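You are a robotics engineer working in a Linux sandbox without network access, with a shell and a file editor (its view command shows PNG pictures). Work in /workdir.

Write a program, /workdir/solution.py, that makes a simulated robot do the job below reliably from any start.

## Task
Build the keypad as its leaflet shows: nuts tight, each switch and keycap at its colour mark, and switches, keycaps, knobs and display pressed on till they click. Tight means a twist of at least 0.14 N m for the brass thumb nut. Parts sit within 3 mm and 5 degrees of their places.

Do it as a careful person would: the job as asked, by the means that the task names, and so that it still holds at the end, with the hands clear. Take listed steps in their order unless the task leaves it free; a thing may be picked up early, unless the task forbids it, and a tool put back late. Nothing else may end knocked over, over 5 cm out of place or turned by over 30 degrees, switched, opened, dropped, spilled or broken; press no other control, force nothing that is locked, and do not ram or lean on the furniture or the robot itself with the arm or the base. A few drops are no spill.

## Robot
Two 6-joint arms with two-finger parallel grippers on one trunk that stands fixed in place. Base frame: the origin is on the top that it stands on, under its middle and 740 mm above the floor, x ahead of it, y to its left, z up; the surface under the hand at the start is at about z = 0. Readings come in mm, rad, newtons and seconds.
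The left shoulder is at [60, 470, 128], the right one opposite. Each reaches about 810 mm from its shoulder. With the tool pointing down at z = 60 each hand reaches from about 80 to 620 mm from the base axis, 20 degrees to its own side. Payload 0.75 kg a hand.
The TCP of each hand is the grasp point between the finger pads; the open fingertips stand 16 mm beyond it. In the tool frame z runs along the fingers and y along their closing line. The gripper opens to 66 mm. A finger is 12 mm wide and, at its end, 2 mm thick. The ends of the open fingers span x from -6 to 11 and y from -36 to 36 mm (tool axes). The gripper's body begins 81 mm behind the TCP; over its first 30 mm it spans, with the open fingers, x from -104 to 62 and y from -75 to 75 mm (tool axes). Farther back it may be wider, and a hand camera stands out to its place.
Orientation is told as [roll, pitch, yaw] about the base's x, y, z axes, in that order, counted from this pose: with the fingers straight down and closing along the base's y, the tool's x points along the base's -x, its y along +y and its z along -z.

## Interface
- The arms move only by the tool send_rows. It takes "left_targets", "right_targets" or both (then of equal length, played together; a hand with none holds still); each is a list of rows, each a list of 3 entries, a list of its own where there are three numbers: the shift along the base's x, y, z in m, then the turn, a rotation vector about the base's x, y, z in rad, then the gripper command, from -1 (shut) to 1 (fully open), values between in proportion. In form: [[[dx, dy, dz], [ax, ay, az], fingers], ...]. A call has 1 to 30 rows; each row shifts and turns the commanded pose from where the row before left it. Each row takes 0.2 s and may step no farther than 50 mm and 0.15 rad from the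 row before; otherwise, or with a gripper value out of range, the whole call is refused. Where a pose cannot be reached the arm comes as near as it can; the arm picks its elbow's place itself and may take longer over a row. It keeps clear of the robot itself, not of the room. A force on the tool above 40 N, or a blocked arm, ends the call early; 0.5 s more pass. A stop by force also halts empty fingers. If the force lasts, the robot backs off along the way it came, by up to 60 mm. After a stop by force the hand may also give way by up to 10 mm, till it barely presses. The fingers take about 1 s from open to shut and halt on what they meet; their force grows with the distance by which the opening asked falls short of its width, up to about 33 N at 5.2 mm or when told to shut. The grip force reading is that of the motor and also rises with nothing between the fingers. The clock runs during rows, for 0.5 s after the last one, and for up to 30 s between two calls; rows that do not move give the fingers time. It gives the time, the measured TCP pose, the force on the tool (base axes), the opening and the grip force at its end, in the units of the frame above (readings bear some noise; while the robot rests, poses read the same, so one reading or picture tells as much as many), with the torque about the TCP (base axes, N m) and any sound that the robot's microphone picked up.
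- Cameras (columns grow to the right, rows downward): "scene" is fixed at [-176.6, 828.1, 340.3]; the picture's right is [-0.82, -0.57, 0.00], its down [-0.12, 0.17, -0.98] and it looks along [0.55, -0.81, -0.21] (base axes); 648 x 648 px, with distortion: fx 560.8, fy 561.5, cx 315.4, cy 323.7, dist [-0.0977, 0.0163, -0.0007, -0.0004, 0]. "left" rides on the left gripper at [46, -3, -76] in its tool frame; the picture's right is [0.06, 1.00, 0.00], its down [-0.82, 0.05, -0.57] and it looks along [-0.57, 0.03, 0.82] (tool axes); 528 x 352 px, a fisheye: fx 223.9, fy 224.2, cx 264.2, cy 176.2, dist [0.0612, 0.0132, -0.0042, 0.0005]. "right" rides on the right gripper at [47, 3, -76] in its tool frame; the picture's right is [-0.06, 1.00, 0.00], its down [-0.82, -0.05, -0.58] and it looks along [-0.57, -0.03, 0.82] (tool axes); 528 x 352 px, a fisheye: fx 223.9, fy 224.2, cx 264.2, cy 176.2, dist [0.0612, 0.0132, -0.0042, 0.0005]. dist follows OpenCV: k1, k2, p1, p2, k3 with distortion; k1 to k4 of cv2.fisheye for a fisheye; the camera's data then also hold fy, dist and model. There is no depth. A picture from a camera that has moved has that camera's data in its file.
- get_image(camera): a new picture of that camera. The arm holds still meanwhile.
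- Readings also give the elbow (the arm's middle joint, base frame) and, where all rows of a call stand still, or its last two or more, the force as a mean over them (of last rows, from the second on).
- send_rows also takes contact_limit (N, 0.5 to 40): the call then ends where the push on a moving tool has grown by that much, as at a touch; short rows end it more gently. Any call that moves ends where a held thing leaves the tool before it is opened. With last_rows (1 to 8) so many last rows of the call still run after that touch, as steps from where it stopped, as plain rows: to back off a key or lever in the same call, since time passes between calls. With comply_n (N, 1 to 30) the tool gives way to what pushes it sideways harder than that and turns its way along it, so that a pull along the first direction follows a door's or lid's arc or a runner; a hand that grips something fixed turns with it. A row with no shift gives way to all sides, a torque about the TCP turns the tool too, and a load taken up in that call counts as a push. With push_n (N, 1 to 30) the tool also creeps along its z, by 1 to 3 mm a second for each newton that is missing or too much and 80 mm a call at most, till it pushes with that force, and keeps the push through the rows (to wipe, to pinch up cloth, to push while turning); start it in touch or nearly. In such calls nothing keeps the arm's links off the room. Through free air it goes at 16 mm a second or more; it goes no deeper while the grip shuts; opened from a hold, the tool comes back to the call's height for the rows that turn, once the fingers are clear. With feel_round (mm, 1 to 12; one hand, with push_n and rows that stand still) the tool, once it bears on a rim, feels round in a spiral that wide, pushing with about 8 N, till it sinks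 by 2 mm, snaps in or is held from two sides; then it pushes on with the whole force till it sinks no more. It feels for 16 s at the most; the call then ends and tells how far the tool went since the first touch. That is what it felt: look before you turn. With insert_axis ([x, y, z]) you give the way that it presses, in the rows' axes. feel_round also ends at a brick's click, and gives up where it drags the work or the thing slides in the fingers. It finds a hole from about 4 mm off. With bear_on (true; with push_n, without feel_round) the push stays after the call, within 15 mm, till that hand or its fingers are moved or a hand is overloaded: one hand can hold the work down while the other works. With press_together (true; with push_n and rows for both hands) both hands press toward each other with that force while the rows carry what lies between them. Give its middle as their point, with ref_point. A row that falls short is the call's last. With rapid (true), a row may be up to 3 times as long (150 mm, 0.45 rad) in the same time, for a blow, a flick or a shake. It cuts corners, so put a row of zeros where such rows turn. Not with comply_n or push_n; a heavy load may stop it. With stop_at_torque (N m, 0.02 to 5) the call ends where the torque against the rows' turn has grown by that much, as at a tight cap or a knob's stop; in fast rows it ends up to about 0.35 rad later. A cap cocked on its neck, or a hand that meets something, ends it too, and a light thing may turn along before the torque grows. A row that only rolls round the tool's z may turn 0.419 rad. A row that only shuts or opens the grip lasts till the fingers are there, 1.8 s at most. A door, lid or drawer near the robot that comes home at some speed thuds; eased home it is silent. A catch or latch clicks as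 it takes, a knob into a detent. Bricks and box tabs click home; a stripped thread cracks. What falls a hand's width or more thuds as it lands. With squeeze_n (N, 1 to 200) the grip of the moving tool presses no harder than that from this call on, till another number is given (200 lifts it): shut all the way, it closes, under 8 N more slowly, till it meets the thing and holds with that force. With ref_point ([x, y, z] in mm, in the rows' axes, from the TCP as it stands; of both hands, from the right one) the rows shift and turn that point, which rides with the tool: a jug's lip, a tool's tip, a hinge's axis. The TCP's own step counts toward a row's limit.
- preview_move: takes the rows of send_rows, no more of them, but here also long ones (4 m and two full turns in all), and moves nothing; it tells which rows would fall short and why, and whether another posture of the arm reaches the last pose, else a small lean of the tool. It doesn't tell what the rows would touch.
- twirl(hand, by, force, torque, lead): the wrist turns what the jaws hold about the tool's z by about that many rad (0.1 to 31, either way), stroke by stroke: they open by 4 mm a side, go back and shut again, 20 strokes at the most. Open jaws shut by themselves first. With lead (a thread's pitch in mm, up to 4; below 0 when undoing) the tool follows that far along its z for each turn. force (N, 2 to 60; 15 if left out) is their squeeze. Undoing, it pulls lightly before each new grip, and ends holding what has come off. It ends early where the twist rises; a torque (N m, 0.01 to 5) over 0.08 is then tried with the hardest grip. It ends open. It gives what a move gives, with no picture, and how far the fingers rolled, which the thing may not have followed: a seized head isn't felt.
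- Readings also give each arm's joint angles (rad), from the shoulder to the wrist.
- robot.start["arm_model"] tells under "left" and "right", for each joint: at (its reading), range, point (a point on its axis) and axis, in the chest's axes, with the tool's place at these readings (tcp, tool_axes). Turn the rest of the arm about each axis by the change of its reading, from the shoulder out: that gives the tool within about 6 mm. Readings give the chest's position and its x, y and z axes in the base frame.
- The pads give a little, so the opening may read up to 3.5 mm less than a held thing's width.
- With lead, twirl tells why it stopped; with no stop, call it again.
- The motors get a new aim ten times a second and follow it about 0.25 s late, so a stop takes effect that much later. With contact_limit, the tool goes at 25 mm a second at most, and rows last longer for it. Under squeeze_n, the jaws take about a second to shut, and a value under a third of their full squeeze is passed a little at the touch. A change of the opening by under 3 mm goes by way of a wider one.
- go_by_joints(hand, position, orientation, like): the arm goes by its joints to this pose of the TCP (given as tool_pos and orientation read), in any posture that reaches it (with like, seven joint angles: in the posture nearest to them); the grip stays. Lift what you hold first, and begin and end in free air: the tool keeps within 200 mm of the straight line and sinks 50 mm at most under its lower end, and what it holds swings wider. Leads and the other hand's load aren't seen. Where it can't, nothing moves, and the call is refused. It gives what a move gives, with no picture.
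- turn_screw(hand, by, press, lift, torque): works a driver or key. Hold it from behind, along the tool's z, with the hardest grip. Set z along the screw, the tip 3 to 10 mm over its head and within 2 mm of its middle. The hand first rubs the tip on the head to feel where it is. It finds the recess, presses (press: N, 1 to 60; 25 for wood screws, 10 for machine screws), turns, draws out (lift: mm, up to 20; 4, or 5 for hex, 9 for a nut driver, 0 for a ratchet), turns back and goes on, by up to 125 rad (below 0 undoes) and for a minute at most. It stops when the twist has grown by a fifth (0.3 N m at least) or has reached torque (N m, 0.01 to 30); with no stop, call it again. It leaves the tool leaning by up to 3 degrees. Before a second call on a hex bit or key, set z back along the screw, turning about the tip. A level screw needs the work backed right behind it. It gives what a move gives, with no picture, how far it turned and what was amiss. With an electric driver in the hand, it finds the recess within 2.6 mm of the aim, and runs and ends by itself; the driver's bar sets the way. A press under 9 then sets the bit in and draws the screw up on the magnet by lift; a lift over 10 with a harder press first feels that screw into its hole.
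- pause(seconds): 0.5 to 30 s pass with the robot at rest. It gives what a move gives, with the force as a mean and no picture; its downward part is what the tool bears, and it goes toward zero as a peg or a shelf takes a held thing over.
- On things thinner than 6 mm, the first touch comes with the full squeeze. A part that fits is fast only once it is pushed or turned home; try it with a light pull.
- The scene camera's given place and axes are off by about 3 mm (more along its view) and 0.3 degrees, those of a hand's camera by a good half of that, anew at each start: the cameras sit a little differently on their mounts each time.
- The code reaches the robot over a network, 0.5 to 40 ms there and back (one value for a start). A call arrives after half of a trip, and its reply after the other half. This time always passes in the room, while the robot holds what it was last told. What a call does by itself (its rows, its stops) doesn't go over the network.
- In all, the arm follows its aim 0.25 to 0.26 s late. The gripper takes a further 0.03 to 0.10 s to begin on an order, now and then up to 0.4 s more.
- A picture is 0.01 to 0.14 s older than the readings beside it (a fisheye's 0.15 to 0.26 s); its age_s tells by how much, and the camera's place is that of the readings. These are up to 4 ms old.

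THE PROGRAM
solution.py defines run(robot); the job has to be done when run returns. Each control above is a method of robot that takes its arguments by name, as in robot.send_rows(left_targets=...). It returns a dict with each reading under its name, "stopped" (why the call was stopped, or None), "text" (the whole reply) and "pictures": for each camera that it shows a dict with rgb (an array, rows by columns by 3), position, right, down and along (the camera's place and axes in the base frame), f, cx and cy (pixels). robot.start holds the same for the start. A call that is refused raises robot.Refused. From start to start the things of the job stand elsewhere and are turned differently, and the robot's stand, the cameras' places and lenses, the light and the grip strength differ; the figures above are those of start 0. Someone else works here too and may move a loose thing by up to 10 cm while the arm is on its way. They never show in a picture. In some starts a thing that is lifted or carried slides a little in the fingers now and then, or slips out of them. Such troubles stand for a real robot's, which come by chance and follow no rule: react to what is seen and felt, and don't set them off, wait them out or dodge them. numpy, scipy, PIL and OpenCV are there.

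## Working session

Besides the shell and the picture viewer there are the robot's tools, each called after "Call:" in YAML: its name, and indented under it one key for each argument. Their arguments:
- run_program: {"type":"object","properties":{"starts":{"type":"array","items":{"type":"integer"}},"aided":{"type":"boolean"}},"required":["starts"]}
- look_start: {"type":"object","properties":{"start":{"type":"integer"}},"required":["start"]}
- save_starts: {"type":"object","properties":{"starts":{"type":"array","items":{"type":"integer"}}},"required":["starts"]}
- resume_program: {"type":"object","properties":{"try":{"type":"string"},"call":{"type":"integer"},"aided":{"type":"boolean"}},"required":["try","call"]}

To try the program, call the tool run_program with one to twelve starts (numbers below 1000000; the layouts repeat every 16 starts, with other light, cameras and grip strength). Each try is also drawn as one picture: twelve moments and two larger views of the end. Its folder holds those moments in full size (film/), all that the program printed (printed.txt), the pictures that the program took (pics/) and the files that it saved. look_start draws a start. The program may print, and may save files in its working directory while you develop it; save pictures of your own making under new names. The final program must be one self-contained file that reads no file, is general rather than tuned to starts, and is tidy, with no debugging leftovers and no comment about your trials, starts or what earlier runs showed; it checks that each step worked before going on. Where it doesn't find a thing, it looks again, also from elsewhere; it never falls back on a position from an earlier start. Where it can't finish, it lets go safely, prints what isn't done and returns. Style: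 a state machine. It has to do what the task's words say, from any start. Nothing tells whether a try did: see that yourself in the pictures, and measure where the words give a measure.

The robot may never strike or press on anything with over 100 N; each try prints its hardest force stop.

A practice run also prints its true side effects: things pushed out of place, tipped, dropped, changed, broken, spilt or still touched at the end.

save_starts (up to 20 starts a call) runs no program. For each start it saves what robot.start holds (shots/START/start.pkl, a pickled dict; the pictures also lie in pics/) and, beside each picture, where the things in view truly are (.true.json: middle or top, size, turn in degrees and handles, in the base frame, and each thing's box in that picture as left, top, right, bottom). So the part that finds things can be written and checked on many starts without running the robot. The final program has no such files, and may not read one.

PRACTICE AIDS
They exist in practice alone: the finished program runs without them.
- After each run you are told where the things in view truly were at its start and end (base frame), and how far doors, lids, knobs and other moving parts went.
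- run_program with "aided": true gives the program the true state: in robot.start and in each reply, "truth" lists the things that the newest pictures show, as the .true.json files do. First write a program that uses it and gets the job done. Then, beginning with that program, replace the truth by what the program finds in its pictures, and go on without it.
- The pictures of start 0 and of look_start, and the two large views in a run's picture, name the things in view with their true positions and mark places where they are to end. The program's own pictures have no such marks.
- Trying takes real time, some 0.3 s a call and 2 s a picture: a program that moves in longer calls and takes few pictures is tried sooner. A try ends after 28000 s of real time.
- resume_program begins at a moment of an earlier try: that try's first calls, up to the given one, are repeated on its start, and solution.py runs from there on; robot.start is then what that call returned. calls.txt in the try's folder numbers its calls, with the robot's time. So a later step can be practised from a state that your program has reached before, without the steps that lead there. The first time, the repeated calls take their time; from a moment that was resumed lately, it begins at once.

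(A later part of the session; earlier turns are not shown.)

```bash
cd /workdir; sed -n 165,300p runs/029_start59/log.txt | grep -v "^trouble in\|^recover\|preview_move\|    land" | cut -c1-190
```

```text
  holes sunk [[-0.2, 1.0, -6.7], [-0.2, 0.3, -7.5]]
check_board switch plate #317 t=644 cpu=95 wall=1031
  case under it [ 0.1 -0.   0.4] [0.91 0.73] [316  82] [342 108]
  laid #319 [0.2 0.2 0.6] [-0.4  0.2 -0.1] [0.51 0.87] [107  48] [206  50]
DONE switch plate failures 0
  awkward 0.06 goal None None
  locate keypad 2 [311.7 -13.3   9.4] [ -0.6   0.1 150.4] [0.97 0.8 ]
  locate keypad 2 [312.1 -13.6   8.9] [ -0.7   0.1 150.4] [0.93 0.76]
find_part brass nut #326 t=664 cpu=99 wall=1057
  inspect ('nut', 'brass') [ 384. -165.   14.] [328] {'capyel': 0.53, 'nutbra': 0.94} [ 384.1 -164.9    8. ] [0. 0. 0.]
pick_part brass nut #328 t=668 cpu=99 wall=1062
  grip cost 0.00 direct True gap 34.302231959039275 [ 385.1 -164.9   28.2] [0. 0. 0.]
  pre #331 [ 383.2 -164.9    8. ] [0. 0. 0.] 0.99
  pre #333 [ 383.6 -164.5    8. ] [0. 0. 0.] 0.95
  shut 18.8 off [-0.51  0.08 -2.53 -0.    0.01  0.  ]
check_hold brass nut #338 t=692 cpu=102 wall=1091
  hold #340 loose [-0.5 -0.1  1.8 -0.   3.6 -0. ] 0.70 taken [ 0.1 -0.2  0. ] 0.65 at [ 0.6 -0.2 17.7]
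    gain 0.00
align_part brass nut #340 t=694 cpu=103 wall=1096
  case #342 [311.8 -13.2   8.9] [ -0.    0.1 150.3] by [ 0.4 -0.2 -0.1] 0.91 0.66 [126  21] [133  27] newest 0.91
  case #344 [311.9 -13.2   9.1] [ -0.1   0.  150.3] by [-0.1 -0.1  0.2] 0.95 0.64 [250  44] [258  64] newest 0.96
  hover miss [-0.4  0.5  0.7 -0.  -0.  -0.2]
start_nut brass nut #348 t=715 cpu=104 wall=1123
    felt after 4.5 lost 3.0 push 4.6
  on stud [-0.5  0.4  6.3]
run_nut_down brass nut #353 t=720 cpu=104 wall=1133
    regrip off [-0.7 -0.  -2. ] op 0.2
check_part brass nut #360 t=732 cpu=104 wall=1156
  case #363 [311.4 -13.7   8.8] [ -0.   -0.  149.7] by [ 0.2  0.7 -0.3] 0.06 0.37 [ 9 22] [151  54] newest 0.06
  case #363 [310.1 -16.1   9.5] [ -0.    0.  148.8] by [0.1 3.4 0.4] 0.93 0.54 [148  28] [154  47] newest 0.93
  on seat 0.28 [-1.5  3.7] None
  case #366 [310.4 -15.7   9.4] [ -0.    0.1 148.7] by [-0.1 -0.5 -0.2] 0.94 0.71 [274  64] [286  85] newest 0.95
  on seat 0.32 [-3.5 -1.7] None
take_back brass nut #366 t=748 cpu=104 wall=1173
TROUBLE the brass nut is not home 
  awkward 1.15 goal ('[330.  -20.    9.4] [  0.   0. 140.]', '0.00') ('right', 1, '[332.4 -18.    9.4] [  0.    0.  142.3]')
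clear_way brass nut #367 t=749 cpu=108 wall=1178
find_part brass nut #367 t=749 cpu=108 wall=1178
  inspect ('nut', 'brass') [383. -42.  33.] [369, 372] {'capwhi': 0.55, 'knogre': 0.52, 'nutbra': 0.41} [364.9 -36.6  41.6] [-164.8   -7.1   -7.8]
TROUBLE the brass nut is not where it had been 
find_part brass nut #380 t=789 cpu=118 wall=1226
  inspect ('nut', 'brass') [366. -36.  30.] [382, 384] {'capyel': 0.47, 'nutbra': 0.39} [366.6 -34.3  42.8] [170.9   4.5  -3.9]
find_part brass nut #384 t=797 cpu=122 wall=1239
  awkward 1.15 goal ('[330.  -20.    9.4] [  0.   0. 140.]', '0.00') ('right', 1, '[332.4 -18.    9.4] [  0.    0.  142.3]')
clear_way brass nut #384 t=797 cpu=124 wall=1241
move_case brass nut #384 t=797 cpu=124 wall=1241
  case #386 [309.9 -16.    9.1] [ -0.1   0.  148.8] by [ 0.3  0.5 -0.3] 0.79 0.35 [157  23] [194  60] newest 0.79
  shut 4.3 33.2
  lifted [-4.39  1.15 38.45  0.01 -0.01 -0.  ] real 9.1
  at end real 14.8 [-5.  -5.9 -5.1]
  locate keypad 2 [332.3 -13.7   9. ] [ -0.5   0.1 140.8] [0.95 0.59]
  locate keypad 2 [331.9 -13.8   8.8] [ -0.3   0.3 140.8] [0.9  0.64]
  awkward 0.02 goal ('[330.  -20.    9.4] [  0.   0. 140.]', '0.00') None
find_part brass nut #404 t=838 cpu=128 wall=1316
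  inspect ('nut', 'brass') [ 376. -226.   14.] [406] {'capyel': 0.6, 'nutbra': 0.98} [ 376.2 -225.7    8. ] [0. 0. 0.]
pick_part brass nut #406 t=842 cpu=128 wall=1321
  grip cost 0.00 direct True gap 34.302231959039275 [ 377.2 -225.7   28.2] [0. 0. 0.]
  pre #408 [ 376.  -225.7    8. ] [0. 0. 0.] 0.95
  pre #410 [ 376.3 -225.7    8. ] [0. 0. 0.] 0.94
  shut 18.0 off [-0.76 -0.88 -0.75  0.   -0.    0.  ]
check_hold brass nut #416 t=867 cpu=132 wall=1348
  hold #418 loose [-0.8 -0.1  2.1  0.   4.  -0. ] 0.68 taken [-0.3 -0.   0. ] 0.62 at [-0.  -0.  19.5]
    gain 0.01
align_part brass nut #418 t=870 cpu=132 wall=1354
  case #420 [332.6 -13.8   9.5] [ -0.    0.  140.8] by [-0.6 -0.5  0.7] 0.93 0.64 [129  21] [133  28] newest 0.93
  case #422 [332.4 -14.    9.4] [ -0.1   0.1 140.9] by [ 0.   0.3 -0.1] 0.95 0.57 [243  40] [252  65] newest 0.95
  hover miss [ 0.2  0.7 -0.5  0.1  0.2  0.2]
  hover miss [-0.   0.6  2.3  0.3  0.1  0. ]
start_nut brass nut #429 t=900 cpu=133 wall=1398
    felt after 4.1 lost 3.4 push 8.4
  on stud [0.5 1.  5.1]
run_nut_down brass nut #434 t=905 cpu=133 wall=1423
    regrip off [ 2.2 -0.5 -2.7] op 19.2
    regrip off [2.2 1.9 0.1] op 18.7
    regrip off [ 2.4  0.6 -0.1] op 19.2
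    regrip off [ 1.  -0.6  0. ] op 19.1
    regrip off [2.2 0.8 2.4] op 18.7
    regrip off [ 1.1 -0.8  0.6] op 19.3
    regrip off [ 1.  -0.   0.4] op 18.7
    regrip off [ 1.1 -1.1  0.1] op 19.3
  #475 send_rows {'stop_at_torque': 0.1} | stopped in row 7 (right hand): the torque grew by the amount asked; the commanded pose is now the measured one
check_part brass nut #478 t=996 cpu=133 wall=1683
  case #480 [332.5 -15.1   9.8] [ -0.1  -0.1 140.4] by [-0.7  0.8  0.4] 0.68 0.46 [102  27] [145  54] newest 0.67
  on seat 0.90 [ 1.  -0.5] brass
take_nut_anew brass nut #480 t=1000 cpu=133 wall=1689
tighten_nut brass nut #485 t=1014 cpu=133 wall=1702
    regrip off [1.  0.5 4.8] op 18.6
    twists [0.19] idle 0.03
    regrip off [-0.2  1.8  5.2] op 18.0
    twists [0.29] idle 0.03
DONE brass nut failures 1
  awkward 0.01 goal None None
find_part brass nut #500 t=1033 cpu=134 wall=1728
  inspect ('nut', 'brass') [  38. -138.    8.] [504] {'swiyel': 0.94, 'capyel': 0.57, 'nutbra': 0.51} [  37.1 -138.2   -0. ] [0. 0. 0.]
find_part brass nut #504 t=1041 cpu=134 wall=1739
  inspect ('nut', 'brass') [ 97. -50.   8.] [507] {'swibro': 0.89, 'capbro': 0.52, 'nutbra': 0.5} [ 97.9 -51.7   0. ] [0. 0. 0.]
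find_part brass nut #507 t=1045 cpu=135 wall=1746
  inspect ('nut', 'brass') [513. -84.  12.] [511, 514] {'nutbra': 0.27} [514.9 -73.    8.4] [28.1  1.9 85.8]
find_part brass nut #514 t=1063 cpu=139 wall=1772
TROUBLE the brass nut had to be searched for anew 
  awkward 0.01 goal None None
find_part brass nut #547 t=1136 cpu=162 wall=1899
  inspect ('nut', 'brass') [377. -34.  30.] [550, 553] {'capyel': 0.55, 'nutbra': 0.93} [377.6 -32.5  23.9] [16.6 -8.4 -1.2]
```

```bash
cd /workdir; sed -n 25,200p runs/029_start62/log.txt | grep -v "^trouble in\|^recover\|preview_move\|    land\|awkward" | cut -c1-170
```

```text
  at end real 22.0 [-5.1 -5.5 -3.6]
  locate (poor) keypad [326.9  10.1  10. ] [  0.1  -0.  -28.3] [0.5  0.42]
  locate (poor) keypad [323.2   5.8   8.4] [  0.9   0.3 151.8] [0.88 0.41]
  locate keypad 2 [326.3  11.9   7.3] [  0.5  -0.2 152.5] [0.66 0.51]
  locate keypad 2 [326.3  11.8   7.4] [  0.7  -0.3 152.5] [0.79 0.5 ]
find_board circuit board #123 t=266 cpu=76 wall=574
  case #125 [328.3  10.4   7.5] [  0.   -0.5 152.4] by [-2.4  0.3  0.1] 0.93 0.88 [230  45] [243  46] newest 0.92
  board #127 [149.6 179.4  -1.1] [ -2.   -0.  -89.6] [0.94 0.86] [204  77] [211  85]
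pick_board circuit board #127 t=276 cpu=76 wall=586
    felt after 7.5 lost 2.5 push 10.9
  shut 3.8 [-0.7  0.3 -1.5]
put_board_back circuit board #135 t=287 cpu=76 wall=598
    felt after 28.7 lost 1.3 push 6.2
find_board circuit board #151 t=307 cpu=76 wall=622
  locate circuit board 2 [131.5 182.5  -1.4] [ -6.5   0.1 -89.8] [0.97 0.59]
  locate circuit board 2 [131.1 182.2  -1.9] [  2.3  -0.8 -89.7] [0.86 0.67]
  case #159 [328.4  10.4   7.5] [  0.   -0.6 152.4] by [-0.1 -0.1 -0.1] 0.93 0.88 [231  45] [243  46] newest 0.94
  board #162 [131.9 181.7  -1. ] [ -2.   -0.1 -89.7] [0.93 0.84] [200  76] [211  85]
pick_board circuit board #162 t=327 cpu=80 wall=651
    felt after 5.8 lost 1.7 push 11.8
  shut 0.0 [-1.8  2.7 -4.7]
TROUBLE the fingers missed the circuit board 
find_board circuit board #170 t=340 cpu=80 wall=663
  locate circuit board 2 [135.4 183.8  -1.9] [ -6.7   0.1 -89.9] [0.96 0.59]
  locate circuit board 2 [134.9 183.4  -2.1] [  2.2  -0.8 -89.8] [0.9  0.59]
  case #178 [328.5  10.4   7.3] [  0.   -0.5 152.4] by [-0.  -0.  -0.2] 0.93 0.88 [231  45] [243  46] newest 0.94
  board #181 [135.9 182.7  -1.1] [ -1.8  -0.2 -89.7] [0.93 0.84] [201  76] [211  85]
pick_board circuit board #181 t=360 cpu=82 wall=691
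    felt after 5.4 lost 2.1 push 10.6
  shut 54.8 [-0.6  1.9 -4. ]
lay_board circuit board #188 t=370 cpu=82 wall=702
  held #190 [1.9 0.5 1.4] [-0.3  0.3 -0.5] [0.15 0.49] [25 22] [162  40] to seat [ 5.6  1.4 28.1] [-1.1 -0.6 -0.6]
  held #190 [ 0.7  1.9 -4.8] [-0.7  9.  -0.1] [0.83 0.83] [149  50] [174  55] to seat [ 4.5  2.8 21.9] [-1.6  8.2 -0.3]
  #192 send_rows  | stopped in row 4 (left hand): the held thing left the tool; the commanded pose is now the measured one
TROUBLE the left arm was stopped on its way: stopped in row 4 (left hand): the held thing left the tool; the commanded pose is now the measured one 
lose_part circuit board #194 t=384 cpu=82 wall=721
the circuit board slipped out of the fingers
find_board circuit board #195 t=385 cpu=82 wall=722
  locate circuit board 2 [328.3  12.3  17. ] [ -0.6  -0.6 153. ] [0.93 0.57]
  locate circuit board 2 [327.9  12.9  17.3] [  1.4  -0.6 153. ] [0.91 0.57]
  board #202 [328.2  13.1  18.2] [ -0.1  -0.7 153.1] [0.92 0.81] [203  74] [216  86]
pick_board circuit board #202 t=402 cpu=84 wall=745
    felt after 8.6 lost 1.4 push 3.4
  shut 3.8 [ 0.9 -0.8  0.8]
put_board_back circuit board #210 t=414 cpu=84 wall=759
    felt after 28.1 lost 1.9 push 9.7
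find_board circuit board #226 t=437 cpu=84 wall=789
  locate circuit board 2 [131.1 182.   -2.2] [ -3.9  -0.4 -89.3] [0.95 0.57]
  locate circuit board 2 [130.9 181.9  -2.9] [  0.3  -0.1 -89.4] [0.92 0.5 ]
  case #235 [327.8  12.    7.5] [  0.   -0.6 152.4] by [ 1.3 -1.   0.2] 0.92 0.88 [229  45] [243  46] newest 0.93
  board #238 [132.  180.3  -1. ] [ -2.1  -0.1 -89.2] [0.94 0.81] [203  73] [212  85]
pick_board circuit board #238 t=461 cpu=87 wall=819
    felt after 5.5 lost 2.0 push 10.8
  shut 0.2 [-1.1  2.  -4.8]
TROUBLE the fingers missed the circuit board 
find_board circuit board #246 t=473 cpu=87 wall=832
  locate circuit board 2 [135.5 181.1  -2. ] [ -5.8  -0.  -88.7] [0.95 0.66]
  locate circuit board 2 [135.2 181.   -2. ] [  1.9  -0.7 -88.6] [0.89 0.7 ]
  case #254 [327.8  11.8   7.7] [  0.   -0.5 152.4] by [-0.   0.1  0.2] 0.93 0.88 [230  45] [243  46] newest 0.94
  board #257 [136.  180.7  -1. ] [ -1.8  -0.1 -88.6] [0.94 0.81] [203  73] [211  85]
pick_board circuit board #257 t=493 cpu=89 wall=857
    felt after 4.9 lost 2.6 push 10.2
  shut 0.0 [-0.8  2.7 -4.6]
TROUBLE the fingers missed the circuit board 
find_board circuit board #265 t=505 cpu=89 wall=869
  locate circuit board 2 [140.1 181.3  -2.4] [ -4.9  -0.2 -87. ] [0.94 0.7 ]
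  locate circuit board 2 [139.8 181.1  -2. ] [  2.2  -0.7 -86.9] [0.9  0.61]
  case #272 [327.7  11.9   7.4] [  0.   -0.5 152.4] by [ 0.  -0.1 -0.2] 0.93 0.86 [230  44] [243  46] newest 0.93
  board #275 [140.9 180.5  -1.2] [ -1.5  -0.1 -86.9] [0.93 0.87] [200  78] [211  85]
pick_board circuit board #275 t=525 cpu=91 wall=894
    felt after 5.1 lost 2.4 push 13.1
  shut 54.9 [-0.5  1.9 -4. ]
lay_board circuit board #282 t=535 cpu=91 wall=904
  held #284 [ 1.9  0.4 -0.2] [ 0.3  2.3 -0.6] [0.09 0.34] [16 20] [174  54] to seat [ 5.1  1.  30.4] [-0.3  1.4 -0.4]
  held #284 [ 0.4  1.6 -6.2] [-0.4 11.1 -0.4] [0.78 0.78] [140  47] [174  55] to seat [ 3.6  2.2 24.5] [-1.1 10.2 -0.3]
  #286 send_rows  | stopped in row 5 (left hand): the held thing left the tool; the commanded pose is now the measured one
TROUBLE the left arm was stopped on its way: stopped in row 5 (left hand): the held thing left the tool; the commanded pose is now the measured one 
lose_part circuit board #288 t=548 cpu=92 wall=921
the circuit board slipped out of the fingers
find_board circuit board #289 t=550 cpu=92 wall=923
  locate circuit board 2 [331.4  17.5  25. ] [  0.2   3.2 156.3] [0.94 0.72]
  locate circuit board 2 [331.1  17.5  24.4] [  0.5   2.8 156.2] [0.91 0.66]
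  board #296 [331.3  18.2  24.9] [  0.9   2.6 156.2] [0.94 0.86] [207  78] [216  86]
pick_board circuit board #296 t=567 cpu=94 wall=943
    felt after 8.3 lost 1.7 push 4.8
  shut 4.0 [-0.7  0.4  0.7]
put_board_back circuit board #304 t=579 cpu=94 wall=954
    felt after 27.1 lost 2.9 push 12.0
find_board circuit board #320 t=602 cpu=94 wall=985
  locate circuit board 2 [132.5 182.2  -2.7] [ -3.   -0.3 -89.9] [0.94 0.75]
  locate circuit board 2 [132.4 181.5  -1.9] [ -4.6  -0.4 -89.9] [0.95 0.72]
  case #328 [325.3  11.5   7.5] [  0.   -0.6 154.3] by [2.  1.5 0.1] 0.92 0.84 [229  43] [243  46] newest 0.94
  board #330 [132.7 180.3  -0.9] [ -1.6  -0.3 -89.8] [0.95 0.82] [209  75] [216  86]
pick_board circuit board #330 t=623 cpu=96 wall=1011
    felt after 5.8 lost 1.7 push 6.8
  shut 54.9 [-1.1  3.1 -3.6]
lay_board circuit board #337 t=633 cpu=96 wall=1021
  held #339 [1.9 1.1 0.8] [-0.5  0.5 -0.7] [0.14 0.49] [24 22] [163  40] to seat [ 2.8  2.  28.9] [-1.1 -0.7 -0.6]
  held #339 [ 0.7  3.3 -5.3] [-0.3  9.3  0.4] [0.8  0.82] [144  49] [175  55] to seat [ 1.7  4.1 22.8] [-1.   8.2  0.4]
  #341 send_rows  | stopped in row 3 (left hand): the held thing left the tool; the commanded pose is now the measured one
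TROUBLE the left arm was stopped on its way: stopped in row 3 (left hand): the held thing left the tool; the commanded pose is now the measured one 
lose_part circuit board #343 t=646 cpu=96 wall=1039
the circuit board slipped out of the fingers
finish  #344 t=647 cpu=96 wall=1040
not done: circuit board, damper, switch plate, brass nut, brass nut, red switch, brown switch, blue switch, white switch, green switch, yellow switch, red cap, brown cap,
END t=656
```

```bash
cd /workdir; sed -n 80,170p src/o_plan.py; ls runs/029_start62 runs/029_start62/film
```

```text
def board_view(frame, tool):
    """The tool pose from which to look at a board that is taken or laid down with this grip."""
    return raised(frame @ tool @ pose((40, 0, 0)), 42)


def by_header(tool):
    """The same grip, moved onto the header of the circuit board."""
    return pose(HEADER.mean(axis=0) - 3.5 * UP - apply(tool, (FINGER_MIDDLE, 0, FINGERTIP))) @ tool


def away_from_mat(view, board, frame):
    """For a board on the table with the mat's edge close along one side, the way off it (-1 or 1 across); else 0."""
    near, far = (grey_share(view, apply(frame, [(x, sign * (board.size[1] / 2 + 11), 5) for x in range(-60, 61, 5)]))
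                 for sign in (-1, 1))
    return np.sign(near - far) if frame[2, 3] < 4.5 and abs(near - far) > 0.3 else 0


def footprint(board, frame):
    return apply(frame, square(*board.size[:2]))


def awkwardness(case, boards_left, mat):
    """How badly the case lies for the arms that have to work on it."""
    ends = apply(case, [(x, y + CIRCUIT.seat[1], 0) for x, y in ENCODERS])
    room = [(575 - reach_of("right", ends).max()) / 35, (ends[:, 0].min() - 150) / 40, (440 - ends[:, 0].max()) / 30,
            (min(inside(mat, corner) for corner in footprint(CASE, case)) + 15) / 20]
    if boards_left:
        room.append((575 - reach_of("left", apply(case, [(0, 0, 0), (0, STUD_Y, 0)])).max()) / 30)
    return shortfall(room)


def beside_case(case, points):
    """How far points lie outside the case, seen from above."""
    local = (np.reshape(points, (-1, 3)) - case[:3, 3]) @ case[:3, :2]
    return np.linalg.norm(np.maximum(np.abs(local) - CASE.size[:2] / 2, 0), axis=1)


def dragged(case, end, goal):
    """The poses that the case goes through as the stud at one end (-1 or 1) is lifted and led to its goal.

    The feet at the other end trail behind it, like the wheel of a barrow."""
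    stud, feet = (end * STUD_X[1], STUD_Y, 0), (-end * 110, 0, 0)
    frames = [level(case[:3, 3], yaw_of(case))]
    start = apply(frames[0], stud)
    stop = np.r_[apply(goal, stud)[:2], start[2]]
    for at in np.linspace(start, stop, 2 + int(np.linalg.norm(stop - start) / 8))[1:]:
        before, after = (complex(*(point - apply(frames[-1], feet))[:2]) for point in (apply(frames[-1], stud), at))
        frames.append(level(at, yaw_of(frames[-1]) + np.angle(after / before)) @ pose(-np.array(stud)))
    return frames


def next_drag(case, goal, mat, top, boxes, side_in_use):
    """The drag that brings the case nearest to its goal, or None; top is the height from which the studs stand free.

    An end whose feet are off the mat comes first, or they would catch on its edge."""
    options = []
    for side, end, yaw, lean in product(SHOULDERS, (-1, 1), np.arange(12) * np.pi / 6, (0, 0.3, -0.3, 0.5, -0.5)):
        grip = grip_pose((end * STUD_X[1], STUD_Y, top + 5 * abs(lean)), yaw, lean)

        def within_reach(frame):
            return span_of(side, frame @ grip) < 612 and strain(side, eased(side, frame @ grip, 585)) < 1

        way = list(takewhile(within_reach, dragged(case, end, goal))) if within_reach(case) else []
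        if len(way) > 2:
            overhang = 25 - min(inside(mat, corner) for corner in apply(case, square(0, 40, 0, (end * 110, 0))))
            ease = 4 * (side == side_in_use) + 2 * abs(np.cos(yaw)) + 0.5 * end * np.cos(yaw) - 10 * abs(lean)
            ease -= 3 * min(strain(side, case @ grip), 2) + 20 * crowding(case @ raised(grip, 3), STUD_GAP, boxes)
            options.append(Drag(len(way) + np.interp(overhang, (0, 20, 30), (0, 10, 60)) + ease, side, end, grip, way))
    return max(options, key=first, default=None)


def in_the_way(way, goal, points):
    """Which small parts, given by their middles, the case would touch on this way or crowd at its goal."""
    return (np.min([beside_case(frame, points) for frame in way], axis=0) < 22) | (beside_case(goal, points) < 32)


def place_for_case(case, boards_left, mat, boards, parts):
    """A pose for the case that the arms reach well and that keeps clear of boards and parts, given as points."""
    options = []
    for x, y, yaw in product(range(250, 371, 10), range(-110, 41, 10), np.radians(range(-60, 61, 10))):
        goal = level((x, y, case[2, 3]), yaw_of(case) + wrap(yaw - yaw_of(case), np.pi))
        way = np.linalg.norm(step_to(case, goal) * (1, 1, 0, 0, 0, 100))
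        near_boards = shortfall(beside_case(goal, boards).min(initial=100) / 15 - 0.5)
        options.append((awkwardness(goal, boards_left, mat) + near_boards + way / 3000, goal))
    options = [(cost + 0.15 * in_the_way(line(case, goal, 20), goal, parts).sum(), goal) for cost, goal in sorted(options, key=first)[:100]]
    return min(options, key=first)[1]
runs/029_start62:
calls.txt
film
film.png
log.txt
pics
printed.txt
rec
solution.py

runs/029_start62/film:
00_0s.png
01_25s.png
02_72s.png
03_97s.png
04_152s.png
05_211s.png
06_252s.png
07_315s.png
08_377s.png
09_472s.png
10_552s.png
11_656s.png
```

```bash
cd /workdir; for d in runs/027_start* runs/028_start* runs/029_start*; do s=${d#*start}; l=$((s%16)); if [ $l = 0 -o $l = 6 -o $l = 7 -o $l = 14 ]; then echo == $d layout $l; awk '/^[a-z_]+ .* #[0-9]+ t=/{on=($0 ~ /circuit/)} on' $d/log.txt | grep -E "  board #|felt|shut|held #|laid|TROUBLE" | grep -v "4\.[0-9] 3[0-9]" | cut -c1-150 | head -9; fi; done
```

```text
== runs/027_start14 layout 14
TROUBLE the circuit board is not where it had been
TROUBLE the left arm was stopped on its way: stopped in row 5 (left hand): the force on the tool passed its limit at 47 N (the readings are from after
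TROUBLE the left arm was stopped on its way: stopped in row 5 (left hand): the force on the tool passed its limit at 49 N (the readings are from after
TROUBLE the left arm was stopped on its way: stopped in row 5 (left hand): the force on the tool passed its limit at 48 N (the readings are from after
== runs/027_start7 layout 7
  shut 4.4 24.3
  shut 3.9 24.0
  shut 4.0 23.9
  held #191 [0.3 1.8 0.3] [ 0.1  0.  -0.7] [0.95 0.87] [137  33] [139  33] to seat [-3.2  2.4 29.4] [ 0.7  0.9 -0.8]
  held #194 [ 0.2 -0.2 -0.6] [-0.2 -0.2 -0. ] [0.95 0.87] [137  33] [139  33] to seat [-0.4  0.  15.7] [-0.2  0.  -0.3]
  laid #200 [-1.   0.1  4.4] [ 0.3  0.1 -0.3] [0.95 0.79] [167  45] [170  52] on case [-0.1 -0.1  0.7] [0.3 0.1 0.1]
TROUBLE the circuit board does not lie on its seat
TROUBLE the fingers missed the circuit board
TROUBLE the fingers missed the circuit board
== runs/028_start32 layout 0
    felt after 17.9 lost 2.1 push 13.2
    felt after 16.6 lost 3.4 push 10.7
    felt after 12.8 lost 2.2 push 7.3
    felt after 16.0 lost 1.5 push 10.1
  board #203 [454.7 148.3   7.3] [ 0.6 -0.2 86.4] [0.94 0.87] [208  79] [216  86]
    felt after 10.9 lost 1.6 push 6.6
  shut 54.9 [-0.2  0.8 -2. ]
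  held #214 [-0.4  0.5 -0.3] [-0.4  0.9 -0.4] [0.87 0.87] [155  52] [173  55] to seat [-3.9  0.4 28.1] [ 0.5  1.9 -0.4]
  held #219 [ 0.  -0.1 -0.4] [-0.1 -0.2  0.1] [0.85 0.86] [150  51] [172  54] to seat [-0.3 -1.  16.1] [-0.1 -0.1  0.1]
== runs/028_start39 layout 7
    felt after 19.0 lost 3.5 push 17.9
    felt after 18.2 lost 1.8 push 8.5
    felt after 14.6 lost 2.9 push 8.1
    felt after 15.9 lost 1.6 push 6.6
  board #192 [486.8  85.4   8.1] [-11.5  -1.6 -97.3] [0.93 0.92] [201  83] [211  85]
    felt after 9.6 lost 2.9 push 7.5
  shut 54.8 [ 1.3 -0.8 -0.8]
  held #203 [-0.3 -0.6 -0.4] [-0.6 -0.3  0.3] [0.92 0.85] [166  51] [175  55] to seat [-2.6 -1.4 27. ] [0.1 0.7 0.3]
  held #207 [ 0. -0.  0.] [-0.1  0.1 -0. ] [0.94 0.85] [167  50] [173  54] to seat [-0.3 -0.2 15.4] [-0.1  0.1 -0.2]
== runs/028_start46 layout 14
    felt after 17.0 lost 3.0 push 15.9
    felt after 14.3 lost 3.2 push 8.0
    felt after 12.0 lost 3.0 push 7.2
    felt after 12.9 lost 2.1 push 8.8
  shut 4.1 28.4
  board #126 [150.3 178.2  -0.6] [ -1.6  -0.1 -89.6] [0.96 0.87] [207  78] [211  85]
    felt after 7.4 lost 2.6 push 9.7
  shut 3.8 [ 0.9 -0.2 -1.6]
    felt after 28.7 lost 1.3 push 3.6
== runs/029_start48 layout 0
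    felt after 18.6 lost 1.4 push 12.0
    felt after 18.3 lost 1.7 push 10.1
    felt after 14.6 lost 2.9 push 9.6
    felt after 14.4 lost 3.1 push 9.5
  shut 4.1 22.9
  shut 3.9 23.0
  board #239 [456.2 146.9   7.7] [ 0.1  0.1 86.3] [0.94 0.8 ] [207  73] [216  86]
    felt after 7.5 lost 2.5 push 7.3
  shut 55.1 [ 0.4  1.3 -3.1]
== runs/029_start62 layout 14
    felt after 17.1 lost 2.9 push 16.7
    felt after 15.1 lost 2.4 push 6.5
    felt after 14.8 lost 2.7 push 8.8
    felt after 13.1 lost 1.9 push 6.6
  shut 4.2 29.8
  board #127 [149.6 179.4  -1.1] [ -2.   -0.  -89.6] [0.94 0.86] [204  77] [211  85]
    felt after 7.5 lost 2.5 push 10.9
  shut 3.8 [-0.7  0.3 -1.5]
    felt after 28.7 lost 1.3 push 6.2
```

View /workdir/runs/029_start62/film/00_0s.png

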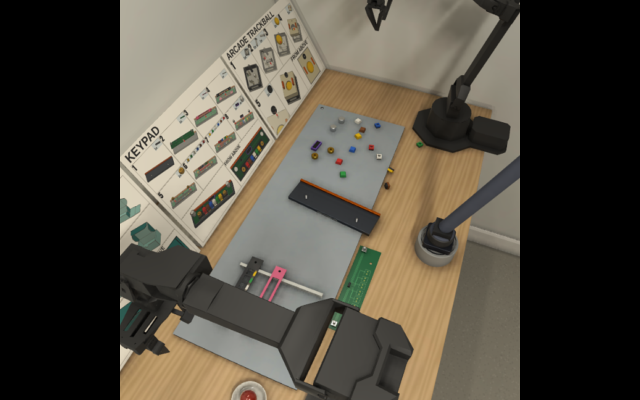

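```bash
cd /workdir; ls runs | grep 026; for d in runs/026_start*; do echo == $d; grep -n "circuit\|held" $d/log.txt | head -12 | cut -c1-150; done | head -50; cat tmp/h1.py; sed -n 1,60p tmp/dev.py
```

```text
026_start0
026_start14
026_start5
026_start7
== runs/026_start0
1:survey circuit board #0 t=0 cpu=1 wall=0
2:  locate circuit board [456.5 147.3   8.3] [ 2.1 -0.3 86.5] 0.72 [802 203] [839 275]
6:clear_way circuit board #58 t=80 cpu=39 wall=247
19:clear_way circuit board #80 t=147 cpu=44 wall=346
31:clear_way circuit board #100 t=187 cpu=51 wall=417
32:move_case circuit board #100 t=187 cpu=51 wall=417
40:fetch_board circuit board #125 t=243 cpu=57 wall=511
43:lay_board circuit board #137 t=265 cpu=58 wall=543
44:  held #139 [-0.1 -1.4 -1.2] [ 0.   0.7 -0.2] 0.25 [56  2] [58  3] to seat [-3.4 -1.1 28.9] [ 0.6  1.5 -0.3]
45:  held #139 [ 0.3 -1.4 -1.3] [ 0.2  0.9 -0.2] 0.25 [57  2] [59  3] to seat [-3.1 -1.1 28.8] [ 0.8  1.7 -0.3]
46:TROUBLE the circuit board has shifted in the fingers
47:trouble in lay_board: the circuit board has shifted in the fingers
== runs/026_start14
1:survey circuit board #0 t=0 cpu=1 wall=0
2:  locate circuit board [150.6 178.5   0.4] [  1.7  -0.  -89.8] 0.61 [401 107] [479 170]
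6:clear_way circuit board #58 t=79 cpu=39 wall=248
7:move_case circuit board #58 t=79 cpu=39 wall=248
14:fetch_board circuit board #85 t=159 cpu=44 wall=361
17:lay_board circuit board #94 t=175 cpu=45 wall=389
18:  held #96 [0.6 0.6 0. ] [ 0.4 -1.  -0.1] 0.44 [52  4] [53  4] to seat [ 2.7  0.8 31.8] [-0.3 -1.7 -0.1]
19:  held #100 [ 0.1  0.  -0.2] [ 0.  -0.1 -0. ] 0.44 [49  4] [53  4] to seat [ 0.5 -0.8 14.9] [ 0.  -0.2 -0.2]
20:check_board circuit board #104 t=195 cpu=45 wall=427
22:TROUBLE the circuit board does not lie on its seat
23:trouble in check_board: the circuit board does not lie on its seat
24:recover circuit board #105 t=195 cpu=45 wall=429
== runs/026_start5
1:survey circuit board #0 t=0 cpu=1 wall=0
2:  locate circuit board [197.2 286.6  19.9] [  0.    0.2 -90.7] 0.54 [392  56] [433  98]
6:clear_way circuit board #58 t=78 cpu=39 wall=241
7:move_case circuit board #58 t=78 cpu=39 wall=241
10:  #71 send_rows  | stopped in row 4 (right hand): the held thing left the tool; the commanded pose is now the measured one
15:fetch_board circuit board #84 t=153 cpu=44 wall=343
18:lay_board circuit board #97 t=176 cpu=44 wall=380
19:  #98 send_rows  | stopped in row 21 (left hand): the held thing left the tool; the commanded pose is now the measured one
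20:TROUBLE the left arm was stopped on its way: stopped in row 21 (left hand): the held thing left the tool; the commanded pose is now the measured on
21:trouble in lay_board: the left arm was stopped on its way: stopped in row 21 (left hand): the held thing left the tool; the commanded pose is now t
22:recover circuit board #98 t=180 cpu=44 wall=391
23:lose_part circuit board #100 t=182 cpu=44 wall=393
== runs/026_start7
1:survey circuit board #0 t=0 cpu=1 wall=0
2:  locate circuit board [486.  90.   9.] [-11.   -1.6 -97.1] 0.50 [569  70] [619 136]
6:clear_way circuit board #58 t=80 cpu=40 wall=246
19:clear_way circuit board #82 t=151 cpu=46 wall=355
20:move_case circuit board #82 t=151 cpu=46 wall=355
25:  #97 send_rows  | stopped in row 5 (left hand): the held thing left the tool; the commanded pose is now the measured one
28:clear_way circuit board #104 t=194 cpu=53 wall=429
29:move_case circuit board #104 t=194 cpu=53 wall=429
32:  #114 send_rows  | stopped in row 6 (left hand): the held thing left the tool; the commanded pose is now the measured one
35:clear_way circuit board #121 t=225 cpu=58 wall=480
exec(open('/workdir/tmp/dev.py').read())
import re
ims=[]
def rec(run,n):
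    d=pickle.load(open(f'/workdir/runs/{run}/rec/%04d.pkl'%n,'rb'));c=Calibration(d['h']);c.values=d['cal'];c.mount=d['mount'];c.blur=d['blur'];v=View(d['pic'],c,d['op'],d['gains']);v.tag=d['tag'];v.truth={t['name']:t for t in d['truth'] or []};v.n=n;return v
if __name__=='__main__':
  for s in sys.argv[2:]:
    run='029_start'+s;L=open(f'/workdir/runs/{run}/log.txt').read()
    for m in re.finditer(r'hold #(\d+) loose \[(.*?)\] (\S+) taken \[(.*?)\] (\S+) at \[(.*?)\]',L):
        v=rec(run,int(m[1]))
        if not re.search(sys.argv[1],v.tag): continue
        ims.append(label(crop(v.in_tool(),(2.5,0,15),30,3),f'{s} {v.n} {m[5]} {m[6]}'))
  show(ims[:32],8)
import glob,pickle,sys,time,os
import numpy as np
np.set_printoptions(precision=2,suppress=True,linewidth=200)
def log(*a): print(*a)
def ps(F): return '%s %s'%(F[:3,3].round(1),np.degrees(Rotation.from_matrix(F[:3,:3]).as_euler('xyz')).round(1))
for _f in sorted(glob.glob('/workdir/src/[a-y]_*.py')): exec(compile(open(_f).read(),_f,'exec'))
def survey_data(st):
    f=glob.glob(f'/workdir/runs/01[12]_start{st}/data.pkl')[0];return pickle.load(open(f,'rb'))
def survey_views(st,h):
    D=survey_data(st);c=Calibration(h)
    V=[View(d['pic'],c,d['r'][h+'_opening']) for d in D['data'] if d['h']==h]
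    op=[v for v in V if v.opening>60];fit_mount(c,op);g=white_balance(op)
    for v in V: v.refresh(g)
    T={}
    for t in D['start']['truth']+sum([d['truth'] for d in D['data']],[]):
        n=t['name']
        if 'nut' in n: n+=str(int(t['centre'][1])//20)
        T.setdefault(n,t)
    return c,V,g,T
def show(ims,cols,f='/workdir/tmp/a.png',rgb=True):
    ims=[np.clip(i,0,255).astype(np.uint8) for i in ims];ims=[i if i.ndim==3 else np.dstack([i]*3) for i in ims]
    H=max(i.shape[0] for i in ims)+2;W=max(i.shape[1] for i in ims)+2
    ims=[cv2.copyMakeBorder(i,0,H-i.shape[0],0,W-i.shape[1],0) for i in ims]
    while len(ims)%cols: ims.append(np.zeros_like(ims[0]))
    cv2.imwrite(f,np.vstack([np.hstack(ims[i:i+cols]) for i in range(0,len(ims),cols)])[...,::-1])
def label(im,t,c=(255,255,0),at=(2,11)):
    im=np.ascontiguousarray(np.clip(im,0,255).astype(np.uint8));cv2.putText(im,str(t),at,0,.4,c,1);return im
HH={'left':{'pink':(22,.5),'orange':(22,2),'green':(16,8)},'right':{'red':(13,3),'yellow':(13,2),'green':(13,3),'blue':(13,3),'orange':(22,2),'purple':(12,3)}}
def mosaic(V,lo,hi,z,step=1.0):
    G=ground_grid(lo,hi,z,step);S=[]
    for v in V:
        uv=v.project(G);im=sample(v.rgb,uv);im[~(v.shows(uv)&near_camera(v,G))]=np.nan;S.append(im)
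    import warnings
    with warnings.catch_warnings():
        warnings.simplefilter('ignore');return np.nan_to_num(np.nanmean(S,0))
def rec_views(run):
    out=[]
    for d in pickle.load(open(glob.glob(f'/workdir/runs/{run}/rec.pkl')[0],'rb')):
        c=Calibration(d['h']);c.values=d['cal'];c.mount=d['mount'];c.blur=d.get('blur',.8);v=View(d['pic'],c,d['op'],d['gains']);v.tag=d['tag'];v.truth={t['name']:t for t in d['truth'] or []};out.append(v)
    return out
def crop(v,at,r=32,s=5):
    c=v.project(np.array(at,float));g=np.stack(np.meshgrid(np.arange(-r,r,1/s),np.arange(-r,r,1/s)),-1)
    return cv2.remap(v.rgb,(c-g).astype(np.float32),None,cv2.INTER_CUBIC)
def cal_views(st,h,f='cal1.pkl'):
    c,V,g,T=survey_views(st,h);c.values=pickle.load(open('/workdir/tmp/'+f,'rb'))[st,h];V=[v for v in V if v.opening>60]
    for v in V:v.refresh(g)
    return c,V,g,T
def recs(run):
    out={}
    for f in sorted(glob.glob(f'/workdir/runs/{run}/rec/*.pkl')):
        d=pickle.load(open(f,'rb'));c=Calibration(d['h']);c.values=d['cal'];c.mount=d['mount'];c.blur=d['blur'];v=View(d['pic'],c,d['op'],d['gains']);v.tag=d['tag'];v.truth={t['name']:t for t in d['truth'] or []};v.n=int(f[-8:-4]);out[v.n]=v
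    return out
def flip(v,s=1): return label(cv2.resize(v.rgb[::-1,::-1],None,fx=s,fy=s,interpolation=cv2.INTER_CUBIC),f'{v.n} {v.tag}')
def overlay(v,items,s=2,im=None):
    "items: (points in world, colour)"
    im=np.clip(cv2.resize(v.rgb,None,fx=s,fy=s,interpolation=cv2.INTER_CUBIC),0,255).astype(np.uint8).copy()
    for p,c in items:
        for q in (v.project(p)+.5)*s-.5:
            if np.all(abs(q)<5000): cv2.circle(im,(int(q[0]*8),int(q[1]*8)),8,c,-1,shift=3)
    return label(im[::-1,::-1],f'{getattr(v,"n","")} {getattr(v,"tag","")}')
```

```bash
cd /workdir; cat src/d_boards.py
```

```text
# ---------------------------------------------------------------- the large parts, followed by their outlines

def score_image(view, name):
    """An image that is high on things of this look and low around them."""
    if name not in view.scores:
        red, green, blue = cv2.split(view.rgb)
        brightest = np.maximum(np.maximum(red, green), blue)
        greenness = 2 * np.maximum(green - np.maximum(red, blue), 0)
        view.scores.update(green=greenness, plain=-greenness,
                           pink=np.maximum(np.minimum(red - green, 3 * (blue - green) + 30), 0),
                           orange=np.maximum(red - green / 2 - blue / 2, 0), bright=brightest, dark=-brightest)
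    return view.scores[name]


def square(length, width, height=0.0, middle=(0, 0)):
    corners = np.array([(-1, -1), (1, -1), (1, 1), (-1, 1)]) * (length / 2, width / 2) + middle
    return np.c_[corners, np.full(4, height)]


def circle(diameter, height, middle=(0, 0)):
    angles = np.arange(18) * np.pi / 9
    return np.c_[diameter / 2 * np.c_[np.cos(angles), np.sin(angles)] + middle, np.full(18, height)]


def block(ring, bottom):
    """The lowest and the highest corner of the box under a ring."""
    return np.array([np.r_[ring.min(axis=0)[:2], bottom], ring.max(axis=0)])


class Outline:
    """Points on the top edge of a solid or of a hole in it; the look tells the solid from what lies beside it."""

    def __init__(self, look, ring, depth=0.0, hole=False, step=3.0):
        self.look, self.ring, self.depth, self.hole, self.step = look, ring, depth, hole, step
        ring = ring[::-1] if hole else ring
        if len(ring) == 4:
            self.points, self.directions = trace(np.vstack([ring, ring[:1]]), step, margin=1.5)
        else:
            self.points, self.directions = ring, unit(np.roll(ring, -1, axis=0) - np.roll(ring, 1, axis=0))
        self.outward = np.cross(self.directions, (0, 0, 1))

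    def shifted(self, by):
        return Outline(self.look, self.ring + by, self.depth, self.hole, self.step)


class Board:
    """A large flat part.

    seat is its origin in the case's frame, blocks hide its outlines, and areas are (look, ring, weight) for the
    search from above."""

    def __init__(self, name, size, seat, outlines, blocks, areas):
        self.name, self.size, self.seat = name, np.array(size, float), np.array(seat, float)
        self.outlines, self.blocks, self.areas = outlines, blocks, areas
        top = square(*size)
        self.rim = trace(np.vstack([top, top[:1]]), 10.0)[0]


NEAR, WIDE = (6, 4, 3, 2, 2), (16, 12, 8, 6, 4, 3, 2, 2)    # how far edges are sought, in pixels, round by round
COLOURS = ("red", "brown", "blue", "white", "green", "yellow")
KEY_X = dict(zip(COLOURS, (np.arange(6) - 2.5) * 19.05))
RACK_TOP, CASE_FEET = 20.0, 2.0
STUD_X, STUD_Y, STUD_TOP = (-76, 76), -15.0, 22.0
ENCODERS = [(-104, 14), (104, 14)]
RIM = square(244, 6, 15.5, (0, 32))
MARKS = {colour: square(14.2, 5.5, 2, (x, -12.2)) for colour, x in KEY_X.items()}
HEADER = square(12, 5, 5.6, (0, 16))
COMPONENTS = [HEADER, square(10, 10, 2.8, (-57, 18))] + [square(12, 12, 8.1, at) for at in ENCODERS]
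INSET = np.array([(0.3,), (-0.3,)])     # keeps a block from hiding its own outline
CASE = Board("case", (244, 70, 10), (0, 0, 0),
             [Outline("dark", square(244, 70, 10), 10), Outline("orange", RIM, 5.5)],
             [block(RIM, 10) + INSET],
             [("dark", square(244, 64, 10, (0, -3)), 1), ("orange", RIM, 10)])
CIRCUIT = Board("circuit board", (232, 56, 1.6), (0, STUD_Y + 13, 10),
                [Outline("green", square(232, 56, 1.6), 1.6)]
                + [Outline("plain", ring, ring[0, 2] - 1.6, step=2.0) for ring in COMPONENTS]
                + [Outline("green", circle(5.8, 1.6, (x, -13)), 1.6, hole=True) for x in STUD_X],
                [block(ring, 1) + INSET for ring in COMPONENTS] + [block(square(7, 7, 20, at), 2) for at in ENCODERS],
                [("green", square(232, 56, 1.6), 1)] + [("green", ring, -6) for ring in COMPONENTS])
DAMPER = Board("damper", (172, 28, 3), (0, STUD_Y, 11.6),
               [Outline("pink", square(172, 28, 3), 3), Outline("pink", square(112.6, 16.6, 3), 3, hole=True)]
               + [Outline("pink", circle(5.8, 3, (x, 0)), 3, hole=True) for x in STUD_X], [],
               [("pink", square(172, 28, 3), 1), ("pink", square(112, 16, 3), -1.5)])
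PLATE = Board("switch plate", (176, 31, 2), (0, STUD_Y, 14.6),
              [Outline("dark", square(176, 31, 2), 2)]
              + [Outline("bright", ring, step=1.5) for colour, ring in MARKS.items() if colour != "brown"], [],
              [("dark", square(176, 31, 2), 1), ("dark", square(190, 45, 2), -0.4)]
              + [(colour, MARKS[colour], 10) for colour in ("red", "blue", "green", "yellow")])
BOARDS = (CIRCUIT, DAMPER, PLATE)


def stack(boards, blocks=()):
    """The case with these boards on it, as one part."""
    outlines, blocks = list(CASE.outlines), CASE.blocks + list(blocks)
    for board in boards:
        blocks += [entry + board.seat for entry in board.blocks]
        blocks.append(block(square(*board.size), 0) + board.seat + INSET)
        shown = {CIRCUIT: board.outlines[:-2], DAMPER: board.outlines[:PLATE not in boards], PLATE: board.outlines[1:]}[board]
        outlines += [outline.shifted(board.seat) for outline in shown]
    areas = [("green", square(232, 56, 11.6, CIRCUIT.seat[:2]), 1), ("orange", RIM, 10),
             ("green", square(*PLATE.size, PLATE.seat[:2]), -1)]
    return Board("keypad", CASE.size, CASE.seat, outlines, blocks, areas if boards else CASE.areas)


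def hidden(eye, points, blocks):
    """Which points the blocks hide from the eye."""
    result = np.zeros(len(points), bool)
    toward = eye - points
    toward[np.abs(toward) < 1e-6] = 1e-6
    for low, high in blocks:
        first, second = (low - points) / toward, (high - points) / toward
        enter, leave = np.minimum(first, second).max(axis=1), np.maximum(first, second).min(axis=1)
        result |= (enter < leave) & (leave > 0.01) & (enter < 1)
    return result


def measure_outlines(view, board, frame, reach):
    """Finds the outlines near where they are expected.

    Returns the points in the part's frame, where the picture has them, weighted edge normals, whether they lie on
    edges that run along or across the part, and how many points of either sort should have shown."""
    eye = apply(inverse(frame), view.camera[:3, 3])
    rows, expected = [], 0
    for outline in board.outlines:
        # Where a side shows, a narrow one blurs into the top edge; of a wide one the lower edge is taken.
        drop = np.outer((np.sum((eye - outline.points) * outline.outward, axis=1) > 0) * outline.depth, (0, 0, 1))
        directions = outline.directions @ frame[:3, :3].T
        pixels, normals = view.edge_normals(apply(frame, outline.points), directions)
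        side = np.abs(np.sum((view.project(apply(frame, outline.points - drop)) - pixels) * normals, axis=1))
        wide = (side > 5) | (outline.look in ("dark", "plain"))
        points = outline.points - drop * np.where(wide, 1, 0.5)[:, None]
        pixels, normals = view.edge_normals(apply(frame, points), directions)
        offsets, strength = find_edges(score_image(view, outline.look), pixels, normals, reach)
        found = pixels + normals * offsets[:, None]
        usable = ~hidden(eye, points, board.blocks) & near_camera(view, apply(frame, points), 2.2)
        usable &= view.shows(found - 2.5 * normals) & view.shows(found + 2.5 * normals)
        sorts = np.abs(outline.directions[:, :2]) > 0.7
        expected += sorts[usable].sum(axis=0)
        usable &= (strength > 10) & (np.abs(offsets) < reach)
        weights = 1 / np.hypot(1, np.where(wide, np.minimum(side, 1.5), side))
        rows.append((points[usable], found[usable], (normals * weights[:, None])[usable], sorts[usable]))
    return [np.vstack(column) for column in zip(*rows)] + [expected]


def follow_outlines(views, board, frame, spreads, reaches=(8, 6, 4, 3, 2, 2)):
    """Fits a part's pose to pictures; spreads tells how far it may be off, in the part's own axes.

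    Returns the pose, and the shares of its lengthwise and of its crosswise edges that the pictures bear out."""
    step = np.zeros(6)
    for reach in reaches:
        measured = [measure_outlines(view, board, frame @ pose(step[:3], step[3:]), reach) for view in views]

        def misses(values):
            trial = frame @ pose(values[:3], values[3:])
            return np.concatenate([np.sum((view.project(apply(trial, points)) - found) * normals, axis=1)
                                   for view, (points, found, normals, *_) in zip(views, measured)])

        for _ in range(2):
            errors, slopes = jacobian(misses, step, [0.01] * 3 + [1e-4] * 3)
            step = step + robust_step(slopes, errors, reach / 4, step, np.array(spreads) / 3)
    good = np.vstack([entry[3] for entry in measured])[np.abs(errors) < 0.8].sum(axis=0)
    follow_outlines.last=(good,sum(entry[4] for entry in measured))  #dbg
    return frame @ pose(step[:3], step[3:]), good / (5 + sum(entry[4] for entry in measured))


def look_mask(view, look):
    """1 where a picture has this look, below 0 where it has not."""
    if look == "dark":
        bluish_gloss = (view.rgb[..., 2] - view.rgb[..., 0] - 14) / 6
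        dark = np.maximum((105 + score_image(view, look)) / 20, bluish_gloss)
        return np.clip(dark, -1, 1) * (1 - colour_mask(view.rgb, "green"))
    if look == "orange":
        return np.clip((score_image(view, look) - 85) / 20, -0.2, 1)
    if look in ("green", "pink"):
        return np.clip((score_image(view, look) - 22) / 12, -1, 1)
    return 1.2 * cv2.dilate(colour_mask(view.rgb, look), np.ones((3, 3), np.uint8)).astype(np.float32) - 0.2


def seen_from_above(views, images, grid):
    """The mean of the images where they show the grid's points, and the sum of their weights."""
    total, weights = 0, 0
    for view, image in zip(views, images):
        pixels = view.project(grid)
        weight = view.shows(pixels) & near_camera(view, grid, 1.5)
        weight = weight * (view.camera[2, 3] - grid[..., 2]) / np.linalg.norm(grid - view.camera[:3, 3], axis=-1)
        total, weights = total + (sample(image, pixels).T * weight.T ** 2).T, weights + weight ** 2
    return (total.T / (weights.T + 1e-3)).T.astype(np.float32), weights


def search_board(views, board, floor, region=BENCH):
    """The score and the pose of the best match for a part that lies on a floor of this height."""
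    cell, reach = 2.0, 66
    grid = ground_grid(region[0], region[1], floor + board.areas[0][1][0, 2] + 1, cell)
    evidence = {look: seen_from_above(views, [look_mask(view, look) for view in views], grid)[0]
                for look in {area[0] for area in board.areas}}
    for image in evidence.values():
        image[beside_feet(grid) < 15] = -1
    best = []
    for yaw in np.radians(np.arange(0, 360, 4)):
        score = 0
        for look, image in evidence.items():
            kernel = np.zeros((2 * reach + 1, 2 * reach + 1), np.float32)
            for _, ring, weight in (area for area in board.areas if area[0] == look):
                corners = np.round((apply(level((0, 0, 0), yaw), ring)[:, 1::-1] / cell + reach) * 8).astype(np.int32)
                kernel += weight * cv2.fillConvexPoly(np.zeros_like(kernel), corners, 1, shift=3)
            score = score + cv2.filter2D(image, -1, kernel, borderType=cv2.BORDER_CONSTANT)
        at = np.unravel_index(np.argmax(score), score.shape)
        best.append((score[at], level(np.r_[grid[at][:2], floor], yaw)))
    return max(best, key=lambda entry: entry[0])


def locate(views, board, floors, region):
    """Searches pictures for a large part, which may lean. Returns its pose and how well that is borne out."""
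    leans = board in BOARDS
    spreads, found = (8, 8, 10, 0.45 if leans else 0.01, 0.05 if leans else 0.01, 0.05), []
    for floor in floors:
        seed = search_board(views, board, floor, region)[1]
        for roll in (0, 0.45, -0.45) if leans else (0,):
            found += [follow_outlines(views, board, seed @ level((0, 0, 0), yaw) @ pose(turn=(roll, 0, 0)), spreads, WIDE[1:])
                      for yaw in (0, np.pi)]
            frame, shares = max(found, key=lambda entry: min(entry[1]))
            if min(shares) > 0.48:
                log('  locate',board.name,len(found),ps(frame),shares.round(2))  #dbg
                return frame, shares
    log('  locate (poor)',board.name,ps(frame),shares.round(2))  #dbg
    return frame, shares
```

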